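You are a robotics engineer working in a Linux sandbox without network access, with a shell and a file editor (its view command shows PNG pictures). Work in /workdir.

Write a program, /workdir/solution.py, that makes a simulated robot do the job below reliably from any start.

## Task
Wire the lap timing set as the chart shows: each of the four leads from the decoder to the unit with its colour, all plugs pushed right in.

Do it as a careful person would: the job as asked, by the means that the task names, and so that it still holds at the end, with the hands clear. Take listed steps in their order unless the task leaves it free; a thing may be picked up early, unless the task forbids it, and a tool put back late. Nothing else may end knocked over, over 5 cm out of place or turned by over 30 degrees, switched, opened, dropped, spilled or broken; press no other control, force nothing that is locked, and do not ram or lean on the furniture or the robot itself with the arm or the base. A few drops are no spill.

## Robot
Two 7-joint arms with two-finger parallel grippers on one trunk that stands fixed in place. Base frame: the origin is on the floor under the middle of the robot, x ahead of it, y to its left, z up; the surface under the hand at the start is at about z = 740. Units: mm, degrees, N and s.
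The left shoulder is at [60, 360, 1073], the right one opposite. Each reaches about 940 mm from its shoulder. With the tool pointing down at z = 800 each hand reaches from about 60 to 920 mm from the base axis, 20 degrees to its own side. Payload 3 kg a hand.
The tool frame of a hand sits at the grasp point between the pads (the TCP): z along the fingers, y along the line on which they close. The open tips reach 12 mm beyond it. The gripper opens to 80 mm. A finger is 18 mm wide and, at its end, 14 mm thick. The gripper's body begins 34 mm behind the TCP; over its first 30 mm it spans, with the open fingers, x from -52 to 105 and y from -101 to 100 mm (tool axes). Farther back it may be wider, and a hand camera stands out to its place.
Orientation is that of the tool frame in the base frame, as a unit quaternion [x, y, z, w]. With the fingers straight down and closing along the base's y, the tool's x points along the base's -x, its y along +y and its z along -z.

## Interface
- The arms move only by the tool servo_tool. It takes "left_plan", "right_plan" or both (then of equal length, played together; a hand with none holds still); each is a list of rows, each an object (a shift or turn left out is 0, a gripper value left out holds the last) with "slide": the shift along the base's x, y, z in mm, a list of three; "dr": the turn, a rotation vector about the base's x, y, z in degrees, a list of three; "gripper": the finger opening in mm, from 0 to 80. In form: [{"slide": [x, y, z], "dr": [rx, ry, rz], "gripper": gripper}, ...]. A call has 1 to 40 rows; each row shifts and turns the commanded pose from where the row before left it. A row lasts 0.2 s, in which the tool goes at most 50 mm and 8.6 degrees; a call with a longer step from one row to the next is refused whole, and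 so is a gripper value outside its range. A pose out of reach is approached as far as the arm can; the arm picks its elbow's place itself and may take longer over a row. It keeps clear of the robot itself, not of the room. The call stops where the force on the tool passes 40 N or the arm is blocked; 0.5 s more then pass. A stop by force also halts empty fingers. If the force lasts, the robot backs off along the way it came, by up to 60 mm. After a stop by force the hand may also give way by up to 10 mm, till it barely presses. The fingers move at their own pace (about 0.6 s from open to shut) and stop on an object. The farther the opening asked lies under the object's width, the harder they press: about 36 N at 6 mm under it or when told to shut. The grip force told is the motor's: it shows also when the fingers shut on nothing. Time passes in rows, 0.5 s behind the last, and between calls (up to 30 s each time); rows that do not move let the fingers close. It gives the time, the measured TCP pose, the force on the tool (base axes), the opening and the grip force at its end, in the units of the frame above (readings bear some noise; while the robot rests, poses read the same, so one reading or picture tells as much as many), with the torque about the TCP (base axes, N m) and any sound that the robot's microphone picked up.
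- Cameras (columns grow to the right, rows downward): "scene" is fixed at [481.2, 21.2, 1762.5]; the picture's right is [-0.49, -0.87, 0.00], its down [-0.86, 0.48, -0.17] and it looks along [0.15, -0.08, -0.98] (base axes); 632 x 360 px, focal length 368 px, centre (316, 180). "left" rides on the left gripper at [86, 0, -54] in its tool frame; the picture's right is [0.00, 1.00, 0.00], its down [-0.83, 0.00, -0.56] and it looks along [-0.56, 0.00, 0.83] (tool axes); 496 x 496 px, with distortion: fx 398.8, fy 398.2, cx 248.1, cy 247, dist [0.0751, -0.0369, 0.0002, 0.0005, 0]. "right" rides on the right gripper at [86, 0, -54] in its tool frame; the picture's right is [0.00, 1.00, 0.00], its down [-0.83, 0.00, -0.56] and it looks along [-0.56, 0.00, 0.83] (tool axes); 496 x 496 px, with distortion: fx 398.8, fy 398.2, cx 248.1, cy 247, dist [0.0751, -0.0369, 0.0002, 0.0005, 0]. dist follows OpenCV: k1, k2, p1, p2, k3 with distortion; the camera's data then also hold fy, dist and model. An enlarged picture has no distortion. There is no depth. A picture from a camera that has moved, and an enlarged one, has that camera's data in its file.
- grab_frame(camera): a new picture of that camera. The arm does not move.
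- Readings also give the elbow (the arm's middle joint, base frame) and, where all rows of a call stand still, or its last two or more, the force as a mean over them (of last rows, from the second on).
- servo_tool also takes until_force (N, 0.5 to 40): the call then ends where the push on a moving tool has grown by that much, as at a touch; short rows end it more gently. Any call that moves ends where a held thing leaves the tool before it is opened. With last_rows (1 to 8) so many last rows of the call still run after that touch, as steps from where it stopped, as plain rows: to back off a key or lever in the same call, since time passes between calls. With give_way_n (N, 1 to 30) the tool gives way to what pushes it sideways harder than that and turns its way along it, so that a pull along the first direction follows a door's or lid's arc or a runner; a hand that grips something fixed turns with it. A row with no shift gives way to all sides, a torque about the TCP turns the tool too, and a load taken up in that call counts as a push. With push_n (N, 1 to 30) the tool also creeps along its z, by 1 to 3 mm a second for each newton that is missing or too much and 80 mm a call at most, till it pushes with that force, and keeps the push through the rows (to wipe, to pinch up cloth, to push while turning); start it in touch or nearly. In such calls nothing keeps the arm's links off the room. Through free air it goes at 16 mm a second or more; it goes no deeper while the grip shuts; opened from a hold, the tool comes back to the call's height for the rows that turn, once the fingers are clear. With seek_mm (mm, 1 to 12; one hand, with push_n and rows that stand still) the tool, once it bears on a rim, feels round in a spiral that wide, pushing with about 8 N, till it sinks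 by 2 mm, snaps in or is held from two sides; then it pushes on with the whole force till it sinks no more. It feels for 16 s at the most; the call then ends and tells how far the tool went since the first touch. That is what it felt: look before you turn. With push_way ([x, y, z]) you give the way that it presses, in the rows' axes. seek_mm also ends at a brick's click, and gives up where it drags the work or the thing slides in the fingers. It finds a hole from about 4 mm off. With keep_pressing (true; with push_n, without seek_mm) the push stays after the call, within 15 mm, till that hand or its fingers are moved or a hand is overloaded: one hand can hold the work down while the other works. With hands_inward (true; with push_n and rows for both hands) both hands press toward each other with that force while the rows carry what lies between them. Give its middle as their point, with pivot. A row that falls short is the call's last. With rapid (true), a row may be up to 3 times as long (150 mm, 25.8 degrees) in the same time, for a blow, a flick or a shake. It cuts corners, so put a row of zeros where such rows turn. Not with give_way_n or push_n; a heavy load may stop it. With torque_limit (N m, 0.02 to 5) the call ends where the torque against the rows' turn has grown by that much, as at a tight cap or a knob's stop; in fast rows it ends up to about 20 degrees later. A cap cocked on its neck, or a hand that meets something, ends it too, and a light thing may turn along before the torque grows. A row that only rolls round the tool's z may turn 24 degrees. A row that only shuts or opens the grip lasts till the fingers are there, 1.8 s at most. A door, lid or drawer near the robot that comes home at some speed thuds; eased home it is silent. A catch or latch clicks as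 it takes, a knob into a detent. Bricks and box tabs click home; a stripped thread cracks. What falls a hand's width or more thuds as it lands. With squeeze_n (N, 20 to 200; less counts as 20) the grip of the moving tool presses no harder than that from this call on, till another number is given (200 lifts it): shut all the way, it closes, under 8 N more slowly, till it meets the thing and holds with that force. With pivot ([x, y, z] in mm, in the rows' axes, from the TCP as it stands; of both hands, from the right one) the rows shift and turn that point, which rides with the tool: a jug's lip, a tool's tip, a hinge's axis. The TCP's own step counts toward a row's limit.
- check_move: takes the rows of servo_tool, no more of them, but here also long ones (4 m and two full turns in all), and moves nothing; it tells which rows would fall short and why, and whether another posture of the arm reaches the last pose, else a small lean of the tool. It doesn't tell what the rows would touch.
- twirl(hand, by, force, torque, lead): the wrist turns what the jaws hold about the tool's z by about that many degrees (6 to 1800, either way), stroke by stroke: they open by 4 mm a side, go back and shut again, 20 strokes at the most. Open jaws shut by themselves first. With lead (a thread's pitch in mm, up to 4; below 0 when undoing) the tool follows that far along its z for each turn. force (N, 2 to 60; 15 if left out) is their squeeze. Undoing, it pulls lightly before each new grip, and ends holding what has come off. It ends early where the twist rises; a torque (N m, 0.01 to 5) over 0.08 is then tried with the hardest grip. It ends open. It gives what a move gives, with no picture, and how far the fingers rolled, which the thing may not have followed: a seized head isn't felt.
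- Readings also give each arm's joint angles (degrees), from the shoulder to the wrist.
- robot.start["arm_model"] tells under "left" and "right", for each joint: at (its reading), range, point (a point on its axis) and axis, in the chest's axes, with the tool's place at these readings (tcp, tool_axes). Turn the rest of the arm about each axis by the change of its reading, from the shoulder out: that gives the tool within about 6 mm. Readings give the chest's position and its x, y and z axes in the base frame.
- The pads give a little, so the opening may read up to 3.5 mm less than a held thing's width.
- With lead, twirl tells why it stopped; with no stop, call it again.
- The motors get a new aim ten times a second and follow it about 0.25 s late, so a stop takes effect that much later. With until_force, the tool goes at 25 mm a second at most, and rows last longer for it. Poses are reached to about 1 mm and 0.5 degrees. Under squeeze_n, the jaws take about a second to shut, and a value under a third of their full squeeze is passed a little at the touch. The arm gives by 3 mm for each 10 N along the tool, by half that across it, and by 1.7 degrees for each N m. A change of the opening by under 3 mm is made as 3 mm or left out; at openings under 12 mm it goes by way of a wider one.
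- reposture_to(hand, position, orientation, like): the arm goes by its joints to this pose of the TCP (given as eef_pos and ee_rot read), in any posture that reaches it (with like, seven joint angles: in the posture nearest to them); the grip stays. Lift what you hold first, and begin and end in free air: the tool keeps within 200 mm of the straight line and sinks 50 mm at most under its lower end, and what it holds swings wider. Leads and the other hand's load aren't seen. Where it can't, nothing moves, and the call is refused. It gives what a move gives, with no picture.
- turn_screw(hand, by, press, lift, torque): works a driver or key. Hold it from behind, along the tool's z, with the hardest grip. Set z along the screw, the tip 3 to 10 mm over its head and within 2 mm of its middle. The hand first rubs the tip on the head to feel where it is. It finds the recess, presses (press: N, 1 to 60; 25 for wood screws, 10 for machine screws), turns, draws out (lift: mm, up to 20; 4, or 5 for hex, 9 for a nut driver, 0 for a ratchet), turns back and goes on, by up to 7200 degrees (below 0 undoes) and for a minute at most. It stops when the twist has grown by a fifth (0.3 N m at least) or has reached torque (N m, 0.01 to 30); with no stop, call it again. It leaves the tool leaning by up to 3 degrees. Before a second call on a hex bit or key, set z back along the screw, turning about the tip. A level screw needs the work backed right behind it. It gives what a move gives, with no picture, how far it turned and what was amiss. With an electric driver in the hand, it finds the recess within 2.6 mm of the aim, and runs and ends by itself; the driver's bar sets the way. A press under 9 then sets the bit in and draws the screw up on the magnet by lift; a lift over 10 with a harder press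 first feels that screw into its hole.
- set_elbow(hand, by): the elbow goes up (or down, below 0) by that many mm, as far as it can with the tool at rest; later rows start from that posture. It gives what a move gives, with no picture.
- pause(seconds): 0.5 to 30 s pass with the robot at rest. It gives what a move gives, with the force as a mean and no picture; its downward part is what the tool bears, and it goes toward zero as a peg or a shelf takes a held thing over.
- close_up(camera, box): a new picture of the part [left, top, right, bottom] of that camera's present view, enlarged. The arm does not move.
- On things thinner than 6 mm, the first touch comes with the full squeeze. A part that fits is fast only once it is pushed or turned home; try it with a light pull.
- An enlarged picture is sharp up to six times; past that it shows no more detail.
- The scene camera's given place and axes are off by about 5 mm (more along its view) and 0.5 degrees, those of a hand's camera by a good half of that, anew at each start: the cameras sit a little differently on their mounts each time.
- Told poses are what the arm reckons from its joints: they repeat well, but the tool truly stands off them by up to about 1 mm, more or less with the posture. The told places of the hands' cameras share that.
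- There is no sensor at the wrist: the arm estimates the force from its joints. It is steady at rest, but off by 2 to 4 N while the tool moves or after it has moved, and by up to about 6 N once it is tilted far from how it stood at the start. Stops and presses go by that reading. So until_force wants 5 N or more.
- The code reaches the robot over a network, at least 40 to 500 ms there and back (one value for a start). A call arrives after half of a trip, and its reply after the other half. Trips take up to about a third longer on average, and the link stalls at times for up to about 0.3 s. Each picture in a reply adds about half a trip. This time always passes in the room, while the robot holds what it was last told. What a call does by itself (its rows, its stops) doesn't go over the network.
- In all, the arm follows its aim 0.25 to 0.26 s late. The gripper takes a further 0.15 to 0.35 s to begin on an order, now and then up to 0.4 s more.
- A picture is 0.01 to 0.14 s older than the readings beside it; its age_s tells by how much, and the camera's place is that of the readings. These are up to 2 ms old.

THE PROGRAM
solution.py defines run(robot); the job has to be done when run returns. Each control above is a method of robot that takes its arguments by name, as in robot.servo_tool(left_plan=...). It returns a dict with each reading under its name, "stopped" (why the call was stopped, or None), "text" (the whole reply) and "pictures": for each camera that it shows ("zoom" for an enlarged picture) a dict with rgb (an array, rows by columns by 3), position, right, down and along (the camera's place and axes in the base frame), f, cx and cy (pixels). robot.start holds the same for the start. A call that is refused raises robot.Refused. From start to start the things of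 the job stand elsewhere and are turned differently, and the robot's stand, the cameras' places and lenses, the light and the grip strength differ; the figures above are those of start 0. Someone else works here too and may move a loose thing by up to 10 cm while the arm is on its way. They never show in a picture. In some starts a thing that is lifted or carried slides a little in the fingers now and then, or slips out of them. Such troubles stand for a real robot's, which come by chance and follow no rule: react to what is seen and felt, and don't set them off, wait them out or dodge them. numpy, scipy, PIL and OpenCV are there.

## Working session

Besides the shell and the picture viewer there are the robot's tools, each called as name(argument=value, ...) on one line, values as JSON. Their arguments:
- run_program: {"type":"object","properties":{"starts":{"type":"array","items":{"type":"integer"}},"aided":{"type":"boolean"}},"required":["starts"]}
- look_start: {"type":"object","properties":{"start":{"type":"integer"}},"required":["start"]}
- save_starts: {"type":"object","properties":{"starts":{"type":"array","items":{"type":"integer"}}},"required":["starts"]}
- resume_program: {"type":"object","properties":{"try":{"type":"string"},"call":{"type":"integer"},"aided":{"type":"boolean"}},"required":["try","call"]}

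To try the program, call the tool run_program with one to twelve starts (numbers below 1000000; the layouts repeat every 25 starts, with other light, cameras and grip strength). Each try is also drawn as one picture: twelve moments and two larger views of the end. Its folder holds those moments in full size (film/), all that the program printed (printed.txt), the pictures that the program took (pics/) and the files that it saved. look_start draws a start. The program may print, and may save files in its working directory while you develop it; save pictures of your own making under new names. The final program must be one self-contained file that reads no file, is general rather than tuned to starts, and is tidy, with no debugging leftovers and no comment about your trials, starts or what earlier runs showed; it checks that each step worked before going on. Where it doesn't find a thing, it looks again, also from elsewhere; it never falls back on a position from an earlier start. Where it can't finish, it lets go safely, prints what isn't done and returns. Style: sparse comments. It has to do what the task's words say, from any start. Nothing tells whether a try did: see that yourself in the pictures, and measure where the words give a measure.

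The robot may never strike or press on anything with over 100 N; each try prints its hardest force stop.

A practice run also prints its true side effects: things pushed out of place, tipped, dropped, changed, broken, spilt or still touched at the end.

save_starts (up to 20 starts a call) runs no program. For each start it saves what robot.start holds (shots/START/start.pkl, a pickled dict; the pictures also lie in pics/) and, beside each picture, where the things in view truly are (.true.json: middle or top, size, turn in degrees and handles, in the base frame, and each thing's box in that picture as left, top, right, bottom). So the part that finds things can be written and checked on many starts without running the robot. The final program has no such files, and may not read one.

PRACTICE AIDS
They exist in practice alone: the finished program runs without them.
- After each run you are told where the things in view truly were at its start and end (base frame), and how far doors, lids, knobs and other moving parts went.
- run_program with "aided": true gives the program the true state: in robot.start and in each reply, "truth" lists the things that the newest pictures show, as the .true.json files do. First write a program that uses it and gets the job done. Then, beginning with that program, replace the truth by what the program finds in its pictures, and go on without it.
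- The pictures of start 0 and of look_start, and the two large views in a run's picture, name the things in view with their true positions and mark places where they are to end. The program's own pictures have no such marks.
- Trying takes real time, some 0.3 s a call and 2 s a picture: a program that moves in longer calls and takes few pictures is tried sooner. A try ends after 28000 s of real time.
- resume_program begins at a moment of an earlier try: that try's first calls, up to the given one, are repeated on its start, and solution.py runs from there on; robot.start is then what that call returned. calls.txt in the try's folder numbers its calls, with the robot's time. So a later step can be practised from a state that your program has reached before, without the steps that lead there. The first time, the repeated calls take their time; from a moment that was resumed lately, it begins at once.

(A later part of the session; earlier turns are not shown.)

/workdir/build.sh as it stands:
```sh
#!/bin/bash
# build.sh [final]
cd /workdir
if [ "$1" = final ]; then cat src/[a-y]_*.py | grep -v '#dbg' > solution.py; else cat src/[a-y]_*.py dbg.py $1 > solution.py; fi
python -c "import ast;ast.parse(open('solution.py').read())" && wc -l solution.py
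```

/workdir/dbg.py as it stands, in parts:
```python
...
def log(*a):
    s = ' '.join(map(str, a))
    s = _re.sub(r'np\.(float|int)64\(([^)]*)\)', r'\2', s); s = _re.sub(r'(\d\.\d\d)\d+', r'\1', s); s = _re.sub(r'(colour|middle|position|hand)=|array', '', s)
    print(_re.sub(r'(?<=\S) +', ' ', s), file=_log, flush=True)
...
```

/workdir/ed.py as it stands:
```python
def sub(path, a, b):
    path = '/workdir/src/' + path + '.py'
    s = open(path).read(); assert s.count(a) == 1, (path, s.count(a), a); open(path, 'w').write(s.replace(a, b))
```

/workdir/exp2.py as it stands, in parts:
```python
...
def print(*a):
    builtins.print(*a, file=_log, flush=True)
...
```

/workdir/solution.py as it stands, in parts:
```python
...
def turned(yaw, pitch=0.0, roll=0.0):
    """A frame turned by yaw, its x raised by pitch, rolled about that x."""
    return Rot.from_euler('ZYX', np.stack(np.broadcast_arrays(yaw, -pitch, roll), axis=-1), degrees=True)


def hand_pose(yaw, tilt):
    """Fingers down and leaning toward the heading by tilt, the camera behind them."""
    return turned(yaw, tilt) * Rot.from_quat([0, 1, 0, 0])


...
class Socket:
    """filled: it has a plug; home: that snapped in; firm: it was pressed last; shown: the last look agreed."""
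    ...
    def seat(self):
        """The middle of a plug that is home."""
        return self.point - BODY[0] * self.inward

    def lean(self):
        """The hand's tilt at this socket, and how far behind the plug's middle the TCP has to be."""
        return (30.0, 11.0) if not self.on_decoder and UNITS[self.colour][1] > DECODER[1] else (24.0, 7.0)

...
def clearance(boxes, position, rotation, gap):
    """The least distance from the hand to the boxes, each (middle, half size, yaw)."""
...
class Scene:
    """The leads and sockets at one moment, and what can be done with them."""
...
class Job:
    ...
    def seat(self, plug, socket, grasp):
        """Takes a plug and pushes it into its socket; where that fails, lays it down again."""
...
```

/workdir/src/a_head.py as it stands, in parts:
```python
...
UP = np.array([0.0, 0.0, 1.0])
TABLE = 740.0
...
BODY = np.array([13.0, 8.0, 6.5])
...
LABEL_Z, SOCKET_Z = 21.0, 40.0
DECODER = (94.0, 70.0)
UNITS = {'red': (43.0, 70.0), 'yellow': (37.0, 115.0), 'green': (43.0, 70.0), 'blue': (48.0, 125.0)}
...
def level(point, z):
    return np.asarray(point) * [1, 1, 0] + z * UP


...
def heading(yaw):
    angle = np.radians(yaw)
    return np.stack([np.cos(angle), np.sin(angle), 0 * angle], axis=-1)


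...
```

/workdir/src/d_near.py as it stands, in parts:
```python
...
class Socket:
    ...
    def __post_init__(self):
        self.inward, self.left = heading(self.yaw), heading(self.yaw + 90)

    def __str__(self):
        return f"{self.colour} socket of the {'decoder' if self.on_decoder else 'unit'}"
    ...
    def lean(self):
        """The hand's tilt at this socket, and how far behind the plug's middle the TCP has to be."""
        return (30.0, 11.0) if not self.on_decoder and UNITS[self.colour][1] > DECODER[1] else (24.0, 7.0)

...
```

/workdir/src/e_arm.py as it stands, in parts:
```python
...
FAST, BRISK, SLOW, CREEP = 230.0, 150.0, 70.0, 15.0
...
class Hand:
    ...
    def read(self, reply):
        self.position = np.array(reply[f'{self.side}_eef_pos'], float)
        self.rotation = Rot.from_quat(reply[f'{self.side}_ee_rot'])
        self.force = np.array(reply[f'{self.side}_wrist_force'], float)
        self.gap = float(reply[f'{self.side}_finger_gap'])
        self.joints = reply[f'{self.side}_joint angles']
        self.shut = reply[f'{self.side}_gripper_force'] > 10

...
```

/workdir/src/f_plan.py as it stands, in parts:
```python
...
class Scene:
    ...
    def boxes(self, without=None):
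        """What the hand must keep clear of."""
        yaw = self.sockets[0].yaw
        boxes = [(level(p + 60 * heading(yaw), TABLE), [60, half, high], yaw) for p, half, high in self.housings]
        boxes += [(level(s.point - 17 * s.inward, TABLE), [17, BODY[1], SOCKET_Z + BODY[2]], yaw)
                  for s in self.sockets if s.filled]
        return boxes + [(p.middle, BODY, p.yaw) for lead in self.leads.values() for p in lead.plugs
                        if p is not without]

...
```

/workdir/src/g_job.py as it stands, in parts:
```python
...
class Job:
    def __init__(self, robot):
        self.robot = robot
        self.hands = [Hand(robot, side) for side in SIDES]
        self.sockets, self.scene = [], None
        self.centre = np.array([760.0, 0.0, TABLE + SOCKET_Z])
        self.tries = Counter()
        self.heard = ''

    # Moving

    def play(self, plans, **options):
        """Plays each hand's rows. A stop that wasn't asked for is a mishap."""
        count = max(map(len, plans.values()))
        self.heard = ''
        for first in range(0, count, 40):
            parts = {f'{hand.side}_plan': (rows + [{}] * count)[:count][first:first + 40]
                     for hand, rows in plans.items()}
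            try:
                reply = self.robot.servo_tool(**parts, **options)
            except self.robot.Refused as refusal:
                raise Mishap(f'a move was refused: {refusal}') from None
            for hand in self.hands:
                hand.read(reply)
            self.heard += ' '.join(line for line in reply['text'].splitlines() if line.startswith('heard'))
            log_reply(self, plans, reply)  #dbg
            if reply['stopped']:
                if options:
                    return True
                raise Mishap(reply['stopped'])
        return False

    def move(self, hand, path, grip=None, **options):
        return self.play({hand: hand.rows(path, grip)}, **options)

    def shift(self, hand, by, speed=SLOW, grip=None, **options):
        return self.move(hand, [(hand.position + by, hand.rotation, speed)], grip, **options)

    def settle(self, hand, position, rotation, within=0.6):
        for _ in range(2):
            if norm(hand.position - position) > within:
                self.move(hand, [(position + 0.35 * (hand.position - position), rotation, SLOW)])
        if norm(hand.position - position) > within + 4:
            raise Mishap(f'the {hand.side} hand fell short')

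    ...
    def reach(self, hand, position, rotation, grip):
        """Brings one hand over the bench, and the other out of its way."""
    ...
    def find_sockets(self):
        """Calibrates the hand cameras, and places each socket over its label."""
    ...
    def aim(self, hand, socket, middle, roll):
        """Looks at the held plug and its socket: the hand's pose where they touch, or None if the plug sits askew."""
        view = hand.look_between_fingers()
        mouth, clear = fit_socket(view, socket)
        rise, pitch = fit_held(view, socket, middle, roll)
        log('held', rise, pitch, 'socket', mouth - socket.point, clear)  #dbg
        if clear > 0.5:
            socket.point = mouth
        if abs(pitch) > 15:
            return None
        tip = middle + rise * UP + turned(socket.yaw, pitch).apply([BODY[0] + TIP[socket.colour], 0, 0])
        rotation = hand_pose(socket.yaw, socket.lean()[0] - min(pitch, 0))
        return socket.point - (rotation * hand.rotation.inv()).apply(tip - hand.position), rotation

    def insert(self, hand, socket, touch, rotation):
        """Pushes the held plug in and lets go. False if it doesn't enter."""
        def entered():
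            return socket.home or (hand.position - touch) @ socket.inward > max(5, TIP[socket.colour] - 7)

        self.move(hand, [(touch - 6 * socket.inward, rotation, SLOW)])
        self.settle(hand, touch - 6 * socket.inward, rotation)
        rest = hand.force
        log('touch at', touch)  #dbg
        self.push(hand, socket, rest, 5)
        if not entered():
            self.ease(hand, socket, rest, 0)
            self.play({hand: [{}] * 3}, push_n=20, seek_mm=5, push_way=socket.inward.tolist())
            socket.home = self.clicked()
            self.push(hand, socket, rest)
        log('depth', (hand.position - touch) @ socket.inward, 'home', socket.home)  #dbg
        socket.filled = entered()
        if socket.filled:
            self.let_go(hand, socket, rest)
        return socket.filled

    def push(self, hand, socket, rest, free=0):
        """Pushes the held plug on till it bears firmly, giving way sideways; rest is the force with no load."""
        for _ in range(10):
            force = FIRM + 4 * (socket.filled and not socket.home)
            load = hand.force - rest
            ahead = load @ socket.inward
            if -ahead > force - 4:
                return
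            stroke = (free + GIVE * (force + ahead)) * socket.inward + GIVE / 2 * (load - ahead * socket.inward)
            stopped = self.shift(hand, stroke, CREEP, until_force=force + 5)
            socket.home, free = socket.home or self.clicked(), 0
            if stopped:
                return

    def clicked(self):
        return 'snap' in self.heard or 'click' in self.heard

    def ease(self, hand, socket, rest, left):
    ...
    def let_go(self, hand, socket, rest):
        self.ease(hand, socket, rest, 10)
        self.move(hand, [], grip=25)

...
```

```bash
cd /workdir; F() { sed -e 's/ j \[[^]]*\] ely [0-9]*//' | cut -c1-190; }; for s in 123 226 228; do echo $s; grep -B10 -A1 'home False' runs/022_start$s/log.txt | F | grep -v '^fit'; done; echo 227; grep -B12 -A6 "pop" runs/022_start227/log.txt | F; echo 226; sed -n 190,203p runs/022_start226/log.txt | F
```

```text
123
  t167.4 r [664. 55.9 755.3] F [-0.8 2.3 -0.1] g 15.4 28.3 
  t171.0 r [717.1 -64.8 778. ] F [0.9 0.8 0.9] g 15.1 27.8 
held -0.39 2.51 socket [-0. 0.5 -0.1] 0.99
  t172.1 r [727.4 -65.5 787.2] F [-0.4 1.1 -1. ] g 15.1 28.2 
  t172.8 r [726.1 -64.9 788.3] F [ 0.5 1.4 -1.4] g 15.1 28.6 
touch at [732.5 -65.1 788. ]
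  t174.4 r [738. -64.7 788. ] F [-6.3 1.5 1.3] g 15.1 27.7 
  t175.4 r [739.6 -64.7 787.9] F [-18.5 -0.5 3.6] g 15.1 28.3 
  t176.4 r [740.4 -64.4 788.1] F [-22.4 -1.3 3.5] g 15.1 28.0 
depth 7.88 home False
  t177.2 r [740.4 -64.5 788.1] F [-9.5 2.3 0.1] g 15.1 28.4 
--
  t249.2 l [721.8 151.3 786.3] F [ 0.4 -1.9 0.7] g 14.9 27.8 
  t250.0 l [721.5 151.1 787.2] F [ 1. -1.7 0.7] g 14.9 28.0 
touch at [727.6 151.1 787.1]
  t251.6 l [730.8 150.8 786.8] F [-10. -0.8 2.5] g 14.9 28.2 
  t252.6 l [732.2 150.5 785.2] F [-18.2 0.3 0.7] g 14.9 27.9 
  t253.4 l [733.1 150.8 784.5] F [-21.7 -0.3 0.9] g 14.9 27.9 
  t254.2 l [733.1 150.9 784.4] F [-1.6 -3.1 -4.5] g 14.9 28.0 
  t271.4 l [734. 150.1 788. ] F [-6.5 -2.2 0.7] g 14.9 28.3 ['the left tool went since the first touch: [0.8, -0.5, 3.6]']
  t272.4 l [735.2 150.2 788.4] F [-21. -0.7 4.3] g 14.9 28.5 
  t273.1 l [735.4 150.2 788.4] F [-22.9 -0.5 4.4] g 14.9 28.2 
depth 7.82 home False
  t274.0 l [735.4 150.3 788.3] F [-10.3 -2.6 1.5] g 14.9 28.4 
226
  t284.2 l [612.6 193.2 756.7] F [3.1 0.4 0.4] g 15.3 26.2 
  t288.2 l [710. 98.3 778.5] F [-0.7 1.5 0.5] g 15.3 25.9 
held 0.52 2.81 socket [-0. 0.8 0.3] 0.99
  t289.9 l [720.3 100.5 788.8] F [ 0.1 -1.3 0. ] g 15.3 26.3 
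  t290.9 l [719.9 99.8 788.4] F [-0.4 0. -1.2] g 15.3 25.9 
touch at [725.9 99.6 788.6]
  t292.6 l [730.5 99.4 787.8] F [-6.1 3.8 2.4] g 15.3 26.2 
  t294.0 l [733.5 99.4 787.7] F [-12.6 1.8 1. ] g 15.3 26.0 
  t295.2 l [734.2 99.6 788.1] F [-24.2 3.5 3.3] g 15.3 26.0 
depth 8.28 home False
  t296.2 l [734.2 99.6 788.1] F [-11.8 1.3 0.9] g 15.3 26.5 
228
held -3.42 8.46 socket [ 0. -1.2 -0.5] 0.96
  t129.2 l [729.8 14.2 789.4] F [ 1.5 1.9 -0.4] g 15.1 29.3 
touch at [735.8 14.3 789.2]
  t130.7 l [738.9 14.3 789.4] F [-11.7 5. 3.5] g 15.1 28.6 
  t131.7 l [739.5 14.2 789.7] F [-18.9 5.7 4.6] g 15.1 29.1 
  t132.5 l [740.1 14.3 789.7] F [-22.5 5.2 3.1] g 15.1 28.9 
  t133.2 l [740. 14.5 789.5] F [-1.5 0.2 -1.5] g 15.1 28.7 
  t142.5 l [740.3 13. 789.7] F [-0.1 -0.1 -1.1] g 15.1 29.3 ['the left tool went since the first touch: [0.2, -1.4, 0.2]', 'stopped in row 3 (left hand): it sank and bears again, or is held 
  t143.7 l [740.4 12.8 789.9] F [-22.5 5. 4.5] g 15.1 29.7 
depth 4.61 home False
  t145.4 l [721.9 12.2 788.8] F [1.2 0.8 0. ] g 15.1 28.9 
227
  t175.6 r [ 746.7 -376.4 789.4] F [-28.9 -1. 5.6] g 15.4 26.6 
depth 8.44 home True
  t176.5 r [ 746.7 -376.4 789.3] F [-12.7 -1.2 1.3] g 15.4 26.1 
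  t178.0 r [ 746.7 -376.5 789.3] F [-3.5 -1.5 1. ] g 25.3 0.0 
  t181.8 l [ 499.9 85.4 1150.6] F [0.6 0.5 0.3] g 79.5 0.0 
scene 6 g -H (716,-356,-13,0.04) L384 u | b -- (503,10,-5,0.03) (546,7,25,0.03) L372 u
plan [('gb', 0.0, None), ('bg', 2.0, None)]
== seat Plug('green', ([ 716.3, -356.8, 746.5]), yaw=-13.61, roll=0.0, misfit=0.03) green socket of the decoder [ 768.7 -125.1 780. ] right
  t189.3 r [ 716.2 -356.8 879.4] F [-0.3 -1.6 1.6] g 27.2 0.0 
seen Plug('green', ([ 714.7, -357.5, 746.5]), yaw=-13.31, roll=0.0, misfit=0.02)
grasp Grasp(right, ([ 707.9, -355.8, 756.4]), yaw=-13.31, tilt=24.0, gap=27.0, cost=0.26)
  t192.0 r [ 708. -355.5 773.6] F [-1.1 -1.1 3.5] g 27.2 0.1 
  t194.1 r [ 707.9 -356.8 758.2] F [-3. -2.1 7.9] g 27.2 0.1 ['heard: pop']
  t195.4 r [ 707.2 -358.5 758.1] F [-5.2 -4.5 8. ] g 15.3 26.0 
  t199.3 r [ 724.8 -122.8 777.4] F [-3.2 -0.3 1.2] g 15.3 25.8 
fit [-0.7 0. 0.3 -1. ] 0.08
held 0.12 -0.97 socket [-0. -0.6 0.6] 0.99
  t200.9 r [ 733.3 -126.1 791.8] F [-1.9 -2.1 -0.1] g 15.3 26.3 
  t201.8 r [ 733.7 -125.3 791.9] F [-1.3 -1.2 -0.2] g 15.3 25.9 
226
== press yellow socket of the unit left
  t330.6 l [735.6 100.5 850.6] F [0.6 1.6 0.4] g 25.5 0.0 
  t332.2 l [736.7 99.2 805.6] F [-1.2 1.3 -1.9] g 25.5 0.0 
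  t334.4 l [738.4 100.2 789. ] F [ 0.3 0.5 -2. ] g 25.5 0.0 
  t335.8 l [737.7 99.2 789.3] F [-0.2 0.5 -1.6] g 15.3 25.8 
  t337.3 l [739.8 99.3 789.4] F [-18.9 3.7 3.7] g 15.3 26.3 ['heard: snap']
  t338.3 l [740. 99.5 789.4] F [-23.1 3. 4.1] g 15.3 25.9 
  t339.3 l [740. 99.6 789.3] F [-12.8 1.7 2. ] g 15.3 26.0 
  t341.1 l [739.8 99.7 789.3] F [ 0.1 1. -1. ] g 25.2 0.0 
  t345.1 l [ 504.9 137.3 1151.1] F [-0.1 -0.1 1.7] g 80.1 0.0 
scene 11 r -- (502,-17,-3,0.03) (493,-96,3,0.04) L376 u
plan [('r', 0.0, None)]
== seat Plug('red', ([502.5, -17.2, 746.5]), yaw=-3.93, roll=0.0, misfit=0.03) red socket of the unit [763.3 199.6 780. ] left
  t352.9 l [502.8 -17.3 880.6] F [0.2 1. 1.5] g 27.0 0.2 
```

```bash
cd /workdir; cat > jam.py <<'E'
import glob,re,sys
rows=[]
for d in sorted(sum((glob.glob(f'runs/{r}_start*') for r in sys.argv[1:]),[])):
    L=open(d+'/log.txt').read().split('\n')
    for i,l in enumerate(L):
        if l.startswith('== seat'):
            cur=re.search(r'(red|yellow|green|blue) socket of the (\w+)',l).groups(); 
        if l.startswith('held'):
            held=[float(x) for x in re.findall(r'-?\d+\.?\d*',l)]
        if l.startswith('touch'):
            t=[float(x) for x in re.findall(r'-?\d+\.?\d*',l)]
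            j=i+1; pre=0; snap=False; n=0; seek=False
            while L[j].startswith('  t'):
                v=[float(x) for x in re.findall(r'-?\d+\.?\d*',L[j])]
                snap|='snap' in L[j]; seek|='first touch' in L[j]
                if not snap: pre=max(pre,-v[4]); n+=1
                j+=1
            rows.append((cur[0],held[1],held[0],pre,n,snap,seek,round(v[2]-t[1],1),round(v[3]-t[2],1),d[5:].replace('start',''),cur[1][0]))
for c in ('yellow','blue','red','green'):
    R=sorted(r for r in rows if r[0]==c)
    print(c,' '.join('%.1f:%d%s%s'%(r[1],r[3],'' if r[5] else '!','S'*r[6]) for r in R))
E
python jam.py 020 022; grep -B14 'depth 7.82' runs/022_start123/log.txt | grep -E 'fit|held|seen|grasp'
```

```text
yellow -1.2:12 -1.0:10 -0.9:14 -0.8:11 -0.8:11 -0.8:10 -0.7:14 -0.6:13 -0.6:16 -0.6:12 -0.5:14 -0.5:16 -0.4:11 -0.4:14 -0.3:13 -0.3:15 -0.2:13 -0.1:14 -0.1:15 -0.1:9 -0.1:17 -0.0:12 -0.0:11 0.1:13 0.1:10 0.1:14 0.2:7 0.2:9 0.2:8 0.2:9 0.3:17 0.3:14 0.3:12 0.3:13 0.4:10 0.5:17 0.5:15 0.5:14 0.6:8 0.6:11 0.8:12 0.9:2 1.1:10 2.1:11 2.4:22! 2.6:22! 2.8:24! 3.0:21 14.4:22!S
blue -1.4:12 -1.2:16 -1.0:4 -0.8:12 -0.7:5 -0.7:11 -0.5:19 0.0:1 0.0:2 0.0:3 0.0:4 0.0:7 0.0:8 0.0:8 0.0:9 0.0:10 0.0:11 0.0:11 0.0:12 0.0:13 0.0:13 0.0:13 0.0:13 0.0:14 0.0:14 0.0:14 0.0:15 0.0:15 0.0:16 0.0:16 0.0:16 0.0:16 0.0:16 0.0:17 0.0:17 0.0:17 0.0:18 0.0:18 0.0:19 0.1:15 0.2:6 0.3:13 0.6:7 1.4:17 2.0:21! 2.2:20 2.5:22! 4.6:27S 5.8:25!S
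red -2.6:17 -1.1:9 -1.0:12 -0.5:10 -0.4:11 -0.3:7 -0.3:7 -0.3:9 -0.2:8 -0.2:8 -0.1:18 -0.1:15 -0.1:16 -0.1:12 0.0:0 0.0:7 0.0:10 0.0:16 -0.0:8 0.2:9 0.2:11 0.2:10 0.3:13 0.5:9 0.5:9 0.6:13 0.7:12 0.7:10 0.8:11 0.8:8 0.9:12 0.9:7 1.2:8 1.2:13 1.3:7 1.4:10 1.4:8 1.6:10 1.6:11 1.9:9 2.0:14 2.3:6 3.9:11 3.9:8 3.9:19 4.2:20 6.9:24S 6.9:23S 8.5:22!S
green -8.1:22S -1.3:13 -1.0:11 -1.0:16 -0.8:15 -0.8:11 -0.5:7 -0.5:8 -0.5:10 -0.5:11 -0.4:10 -0.4:13 -0.4:9 -0.4:13 -0.3:11 -0.3:13 -0.3:16 -0.2:8 -0.1:14 -0.1:8 -0.1:8 -0.1:8 -0.0:12 0.0:11 0.1:10 0.4:11 0.4:7 0.5:14 0.5:15 0.5:12 0.5:11 0.5:12 0.5:7 0.6:13 0.6:8 0.6:9 0.7:11 0.7:13 0.7:11 1.1:11 1.2:12 1.2:14 1.3:5 2.8:18 2.9:16 3.6:19 3.6:14 4.1:15 4.1:15
fit [ 0.2 -0. -4. 14.4] 0.09
held -4.00 14.41 socket [ 0. -1.1 -0.1] 0.99
```

```bash
cd /workdir; cat > /tmp/t.py <<'E'
import numpy as np
src=open('/workdir/solution.py').read().split('import time as _time')[0]
exec(src)
yc=0
pts={'red':(250,15),'yellow':(150,55),'blue':(-65,-170),'green':(-25,-275)}
socks=[Socket(c,np.array([765.,y,780.]),0.0,abs(y)<70) for c,p in pts.items() for y in p]
sc=Scene([],socks,{},None)
boxes=sc.boxes()
for s in socks:
    tilt,back=s.lean(); out=[]
    for pitch in (0,2,4,6,8,10,12,15):
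        # grip: TCP is back behind and 9.9 above the middle; the plug is level after the hand is turned by -pitch
        off=turned(0,-pitch).apply([-back,0,9.9])
        pos=s.seat()+off
        out.append(round(clearance(boxes,pos,hand_pose(0,tilt-pitch),16),1))
    print(s,out)
E
python /tmp/t.py
```

```text
red socket of the unit [np.float64(6.9), np.float64(6.8), np.float64(6.7), np.float64(6.7), np.float64(6.6), np.float64(6.5), np.float64(6.5), np.float64(4.3)]
red socket of the decoder [np.float64(6.9), np.float64(6.8), np.float64(6.7), np.float64(6.7), np.float64(6.6), np.float64(6.5), np.float64(6.5), np.float64(4.3)]
yellow socket of the unit [np.float64(1.5), np.float64(-0.6), np.float64(-1.1), np.float64(-1.7), np.float64(-2.5), np.float64(-3.3), np.float64(-4.2), np.float64(-5.7)]
yellow socket of the decoder [np.float64(6.9), np.float64(6.8), np.float64(6.7), np.float64(6.7), np.float64(6.6), np.float64(6.5), np.float64(6.5), np.float64(4.3)]
blue socket of the decoder [np.float64(6.9), np.float64(6.8), np.float64(6.7), np.float64(6.7), np.float64(6.6), np.float64(6.5), np.float64(6.5), np.float64(4.3)]
blue socket of the unit [np.float64(1.5), np.float64(-1.1), np.float64(-3.7), np.float64(-6.3), np.float64(-8.8), np.float64(-11.4), np.float64(-13.8), np.float64(-15.7)]
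green socket of the decoder [np.float64(6.9), np.float64(6.8), np.float64(6.7), np.float64(6.7), np.float64(6.6), np.float64(6.5), np.float64(6.5), np.float64(4.3)]
green socket of the unit [np.float64(6.9), np.float64(6.8), np.float64(6.7), np.float64(6.7), np.float64(6.6), np.float64(6.5), np.float64(6.5), np.float64(4.3)]
```

```bash
cd /workdir; cat > exp_clear.py <<'E'
def run(robot):
    job = Job(robot)
    job.find_sockets()
    for s in job.sockets:
        if s.lean()[0] < 30:
            continue
        hand = job.hands[int(s.point[1] < job.centre[1])]
        start = s.point - 45 * s.inward + 9.9 * UP
        job.reach(hand, level(start, 880), hand_pose(s.yaw, 30), 15)
        out = []
        for tilt in (30, 27, 24, 21, 18):
            job.move(hand, [(start, hand_pose(s.yaw, tilt), SLOW)])
            job.settle(hand, start, hand_pose(s.yaw, tilt))
            f0 = hand.force
            job.shift(hand, 36 * s.inward, 5, until_force=5)
            out.append((tilt, round(float((s.point - hand.position) @ s.inward), 1), (hand.force - f0).round(1).tolist()))
            job.shift(hand, -10 * s.inward)
        print(s, out)
        job.move(hand, [(start, hand_pose(s.yaw, 30), SLOW), (level(start, 880), hand_pose(s.yaw, 30), SLOW)])
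E
./build.sh exp_clear.py
```

```text
1372 solution.py
```

run_program(starts=[225])

```text
start 225: the program ran to its end; ended at 90 s after 47 calls; force stops 0; side effects: none; picture: runs/023_start225/film.png
truly, at the start (base frame, mm): red lead middle [557.0, -21.0, 743.0]; red plug middle [674.0, -39.0, 746.0], turned -116.0 degrees; red plug middle [644.0, -102.0, 746.0], turned -116.0 degrees; yellow lead middle [475.0, 211.0, 744.0]; yellow plug middle [589.0, 251.0, 746.0], turned -88.0 degrees; yellow plug middle [592.0, 181.0, 747.0], turned -88.0 degrees; blue lead middle [581.0, 167.0, 743.0]; blue plug middle [700.0, 152.0, 746.0], turned -114.0 degrees; blue plug middle [672.0, 89.0, 746.0], turned -114.0 degrees; green lead middle [595.0, -323.0, 743.0]; green plug middle [696.0, -262.0, 746.0], turned -76.0 degrees; green plug middle [713.0, -329.0, 746.0], turned -76.0 degrees
truly, at the end (base frame, mm): red lead middle [557.0, -21.0, 743.0]; red plug middle [674.0, -39.0, 746.0], turned -116.0 degrees; red plug middle [644.0, -102.0, 746.0], turned -116.0 degrees; yellow lead middle [475.0, 211.0, 744.0]; yellow plug middle [589.0, 251.0, 746.0], turned -88.0 degrees; yellow plug middle [592.0, 181.0, 747.0], turned -88.0 degrees; blue lead middle [581.0, 167.0, 743.0]; blue plug middle [700.0, 152.0, 746.0], turned -114.0 degrees; blue plug middle [672.0, 89.0, 746.0], turned -114.0 degrees; green lead middle [595.0, -323.0, 743.0]; green plug middle [696.0, -262.0, 746.0], turned -76.0 degrees; green plug middle [713.0, -329.0, 746.0], turned -76.0 degrees; wiring chart middle [950.0, -5.0, 926.0], turned -90.0 degrees
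yellow socket of the unit [(30, 24.0, [-2.1, -1.2, -0.8]), (27, 27.2, [-1.9, 1.6, -0.2]), (24, 30.9, [-2.1, -1.4, 0.3]), (21, 34.1, [-0.9, -0.3, 1.4]), (18, 37.0, [1.0, 0.2, -0.4])]
blue socket of the unit [(30, 24.9, [-1.6, -0.5, -0.9]), (27, 28.3, [-1.6, 0.6, -1.0]), (24, 31.6, [-3.8, 1.8, -0.5]), (21, 34.7, [-1.3, 0.3, 0.8]), (18, 37.8, [-1.8, 0.0, -1.3])]
```

```bash
cd /workdir; F() { sed -e 's/ j \[[^]]*\] ely [0-9]*//' | cut -c1-200; }; for d in 022_start231 022_start227 019_start106; do grep -B6 'cord was missed' runs/$d/log.txt | F; done; echo; grep -h -A4 '^cord' runs/02[02]_start*/log.txt | grep -oE 'g [0-9]\.[0-9] [0-9]+' | sort | tr '\n' ';'; echo; grep -B3 -A3 'held thing left' runs/022_start{123,229}/log.txt | F | cut -d/ -f3- | cut -c1-170
```

```text
== tow blue right [549.5 -79.8 753. ] [ 354.4 -194.4 753. ] 0 85.0
  t116.2 r [549. -80. 856.] F [-0.1 -0.6 -0.2] g 15.6 0.0 
cord [550.2 -81.4 742. ] Grasp(right, ([549.5, -79.8, 753. ]), yaw=24.54, tilt=0, gap=16.0, cost=0.0)
  t118.6 r [550.6 -81.5 768.6] F [ 0.1 0.2 -0.1] g 15.6 0.0 
  t120.8 r [550.8 -81.5 756.1] F [-0.5 0.4 0.5] g 15.6 0.0 ["stopped in row 7 (right hand): the force on the tool changed by as much as was asked; the commanded pose now lies on the row's line, as far
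  t122.7 r [550.7 -81.6 756.1] F [-0.4 0.4 0.1] g 0.0 19.3 
!! MISHAP the blue cord was missed
== relay Plug('green', ([ 737.2, -378.2, 746.5]), yaw=-51.63, roll=0.0, misfit=0.03) Plug('green', ([ 689.2, -366.2, 746.5]), yaw=-48.64, roll=0.0, misfit=0.0) False (Grasp(right, ([ 711.8, -345.4, 75
  t233.9 r [ 712.5 -345.4 855.5] F [-1.1 -1.1 0.3] g 22.5 0.0 
cord [ 711.4 -346.3 742. ] Grasp(right, ([ 711.8, -345.4, 754. ]), yaw=-28.39, tilt=25, gap=22.28, cost=0.09)
  t236.5 r [ 710.6 -345.7 769.5] F [-1.2 -1.9 -1.8] g 22.5 0.0 
  t238.2 r [ 711.2 -346.3 759.8] F [-2.5 -0.5 0.2] g 22.5 0.0 ["stopped in row 5 (right hand): the force on the tool changed by as much as was asked; the commanded pose now lies on the row's line, as 
  t239.5 r [ 711.3 -346.3 759.7] F [-2.4 -0.6 -0.1] g 0.0 18.1 
!! MISHAP the green cord was missed
== tow blue right [548.3 -76.8 753. ] [ 352. -196.2 753. ] 0 85.0
  t92.8 r [547.4 -77.1 854.7] F [-2. 1.1 0.3] g 15.6 0.0 
cord [549. -78.4 742. ] Grasp(right, ([548.3, -76.8, 753. ]), yaw=21.63, tilt=0, gap=16.0, cost=0.0)
  t94.4 r [549.6 -78.2 769. ] F [-1.9 1.2 1.7] g 15.6 0.0 
  t96.2 r [549.3 -78. 756.2] F [-1.2 0.9 0.3] g 15.6 0.0 ["stopped in row 5 (right hand): the force on the tool changed by as much as was asked; the commanded pose now lies on the row's line, as far a
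  t97.4 r [549.2 -78.1 756.3] F [-1.2 1. -1. ] g 0.0 29.0 
!! MISHAP the blue cord was missed

g 0.0 18;g 0.0 19;g 2.1 39;g 2.1 39;g 2.1 44;g 2.2 38;g 2.2 38;g 2.2 39;g 2.2 39;g 2.2 44;g 2.3 43;g 2.3 44;g 2.4 41;g 2.4 43;g 2.4 43;g 2.5 39;g 2.5 39;g 2.5 40;g 2.5 40;g 2.6 27;g 2.6 27;g 2.6 29;g 2.6 40;g 2.7 27;g 2.7 28;g 2.7 28;g 2.7 28;g 2.7 28;g 2.7 29;g 2.7 29;g 2.7 33;g 2.7 39;g 2.7 39;g 2.7 39;g 2.7 40;g 2.7 40;g 2.7 40;g 2.7 40;g 2.8 27;g 2.8 28;g 2.8 30;g 2.8 30;g 2.8 37;g 2.8 38;g 2.9 27;g 2.9 27;g 2.9 27;g 2.9 28;g 2.9 28;g 2.9 28;g 2.9 28;g 2.9 28;g 2.9 28;g 2.9 28;g 2.9 29;g 2.9 29;g 2.9 36;g 2.9 36;g 2.9 39;g 2.9 39;g 3.0 24;g 3.0 25;g 3.0 25;g 3.0 26;g 3.0 26;g 3.0 26;g 3.0 27;g 3.0 27;g 3.0 27;g 3.0 28;g 3.0 28;g 3.0 28;g 3.0 28;g 3.0 30;g 3.0 33;g 3.0 40;g 3.1 26;g 3.1 26;g 3.1 28;g 3.1 29;g 3.1 32;g 3.1 32;g 3.2 27;g 3.2 28;
log.txt-  t142.7 r [650.6 58.7 773.4] F [-1. 1.8 -0.7] g 26.9 0.0 
log.txt-  t144.7 r [649.7 59.3 756.1] F [-0.5 2. 0.4] g 26.9 0.0 
log.txt-  t145.9 r [649.7 59.3 756.1] F [-0.4 2.2 0.4] g 15.1 28.0 
log.txt:  t147.6 r [662.4 28.7 845.2] F [-1.4 4.1 -0.8] g 0.0 22.1 ['heard: thud', 'stopped in row 6 (right hand): the held thing left the tool; the commanded pose is now
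log.txt:!! MISHAP stopped in row 6 (right hand): the held thing left the tool; the commanded pose is now the measured one
log.txt-  t149.2 r [661.9 28.7 845.1] F [-0.6 2.9 -0.3] g 16.1 0.0 
log.txt-  t152.8 l [ 500.1 187.7 1150. ] F [ 0.4 -2.1 1.3] g 79.9 0.0 
log.txt-scene 5 r -- (577,-247,-7,0.03) (575,-325,5,0.03) L372 u | y -- (711,257,6,0.07) (719,188,6,0.08) L376 u | b -H (668,64,60,0.04) L388 u
--
log.txt-  t40.9 r [ 573. -183.7 772.4] F [-0.5 -1. 2.2] g 27.4 0.1 
log.txt-  t43.0 r [ 574.1 -183.8 756.5] F [ 0.1 -1.2 1.4] g 27.4 0.1 
log.txt-  t44.2 r [ 574.1 -183.8 756.4] F [ 0.2 -1.4 1.4] g 15.2 38.8 
log.txt:  t46.6 r [ 701.8 -223.7 845.9] F [ 0.9 -0.5 -0.5] g 0.0 27.5 ['heard: thud', 'stopped in row 9 (right hand): the held thing left the tool; the commanded pose is 
log.txt:!! MISHAP stopped in row 9 (right hand): the held thing left the tool; the commanded pose is now the measured one
log.txt-  t47.6 r [ 701.8 -223.6 846. ] F [ 0.9 -1.2 -0.3] g 15.9 0.0 
log.txt-  t50.8 l [ 499.9 235.8 1150.1] F [-0.6 -0.9 0. ] g 79.9 0.1 
log.txt-scene 2 r -- (526,43,-5,0.03) (519,-44,-7,0.04) L376 u | y -- (597,264,-3,0.07) (589,196,-4,0.08) L372 u | g -- (608,-119,23,0.03) (657,-209,15,0.03) L372 u | b -
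```

```bash
cd /workdir; python - <<'E'
from ed import sub
sub('g_job', "        self.heard = ''\n\n    # Moving", "        self.at_socket = None\n\n    # Moving")
sub('g_job', "        count = max(map(len, plans.values()))\n        self.heard = ''\n", "        count = max(map(len, plans.values()))\n")
sub('g_job', """            self.heard += ' '.join(line for line in reply['text'].splitlines() if line.startswith('heard'))
""", """            self.listen(reply)
""")
sub('g_job', """    def move(self, hand, path, grip=None, **options):
""", """    def listen(self, reply):
        \"\"\"A plug snaps as it goes home, and pops as it comes loose.\"\"\"
        heard = ' '.join(line for line in reply['text'].splitlines() if line.startswith('heard'))
        if self.at_socket and ('snap' in heard or 'click' in heard):
            self.at_socket.home = True
        if 'pop' in heard:
            for socket in self.sockets:
                socket.firm = False

    def move(self, hand, path, grip=None, **options):
""")
sub('g_job', """        if abs(pitch) > 15:
            return None
""", """        spare = 0 if socket.tall else 12  # degrees that the hand can come upright before it meets the housing
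        if not -15 < pitch < spare + 6:
            return None
""")
sub('g_job', "socket.lean()[0] - min(pitch, 0))", "socket.lean()[0] - min(pitch, spare))")
sub('g_job', """        rest = hand.force
        log('touch at', touch)  #dbg
""", """        rest, self.at_socket = hand.force, socket
        log('touch at', touch)  #dbg
""")
sub('g_job', """            socket.home = self.clicked()
            self.push(hand, socket, rest)
        log('depth', (hand.position - touch) @ socket.inward, 'home', socket.home)  #dbg
        socket.filled = entered()
        if socket.filled:
            self.let_go(hand, socket, rest)
""", """            self.push(hand, socket, rest)
        log('depth', (hand.position - touch) @ socket.inward, 'home', socket.home)  #dbg
        socket.filled = entered()
        if socket.filled:
            if not socket.home:
                self.push(hand, socket, rest)
            self.let_go(hand, socket, rest)
""")
sub('g_job', """            stopped = self.shift(hand, stroke, CREEP, until_force=force + 5)
            socket.home, free = socket.home or self.clicked(), 0
            if stopped:
                return

    def clicked(self):
        return 'snap' in self.heard or 'click' in self.heard
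""", """            if self.shift(hand, stroke, CREEP, until_force=min(force + ahead + 7, 35)):
                return
            free = 0
""")
sub('g_job', """        rest = hand.force
        self.push(hand, socket, rest)
        socket.firm = socket.home
        self.let_go(hand, socket, rest)
""", """        rest, self.at_socket = hand.force, socket
        self.push(hand, socket, rest)
        self.let_go(hand, socket, rest)
        socket.firm = socket.home
""")
sub('d_near', """        self.inward, self.left = heading(self.yaw), heading(self.yaw + 90)
""", """        self.inward, self.left = heading(self.yaw), heading(self.yaw + 90)
        self.tall = not self.on_decoder and UNITS[self.colour][1] > DECODER[1]
""")
sub('d_near', "if not self.on_decoder and UNITS[self.colour][1] > DECODER[1] else (24.0, 7.0)", "if self.tall else (24.0, 7.0)")
sub('f_plan', """        boxes += [(level(s.point - 17 * s.inward, TABLE), [17, BODY[1], SOCKET_Z + BODY[2]], yaw)
                  for s in self.sockets if s.filled]
""", """        boxes += [(level(s.point - long * s.inward, TABLE), [long, wide, SOCKET_Z + high], yaw)
                  for s in self.sockets if s.filled for long, wide, high in ((17, BODY[1], BODY[2]), (34, 2, 0))]
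""")
E
./build.sh
```

```text
1360 solution.py
```

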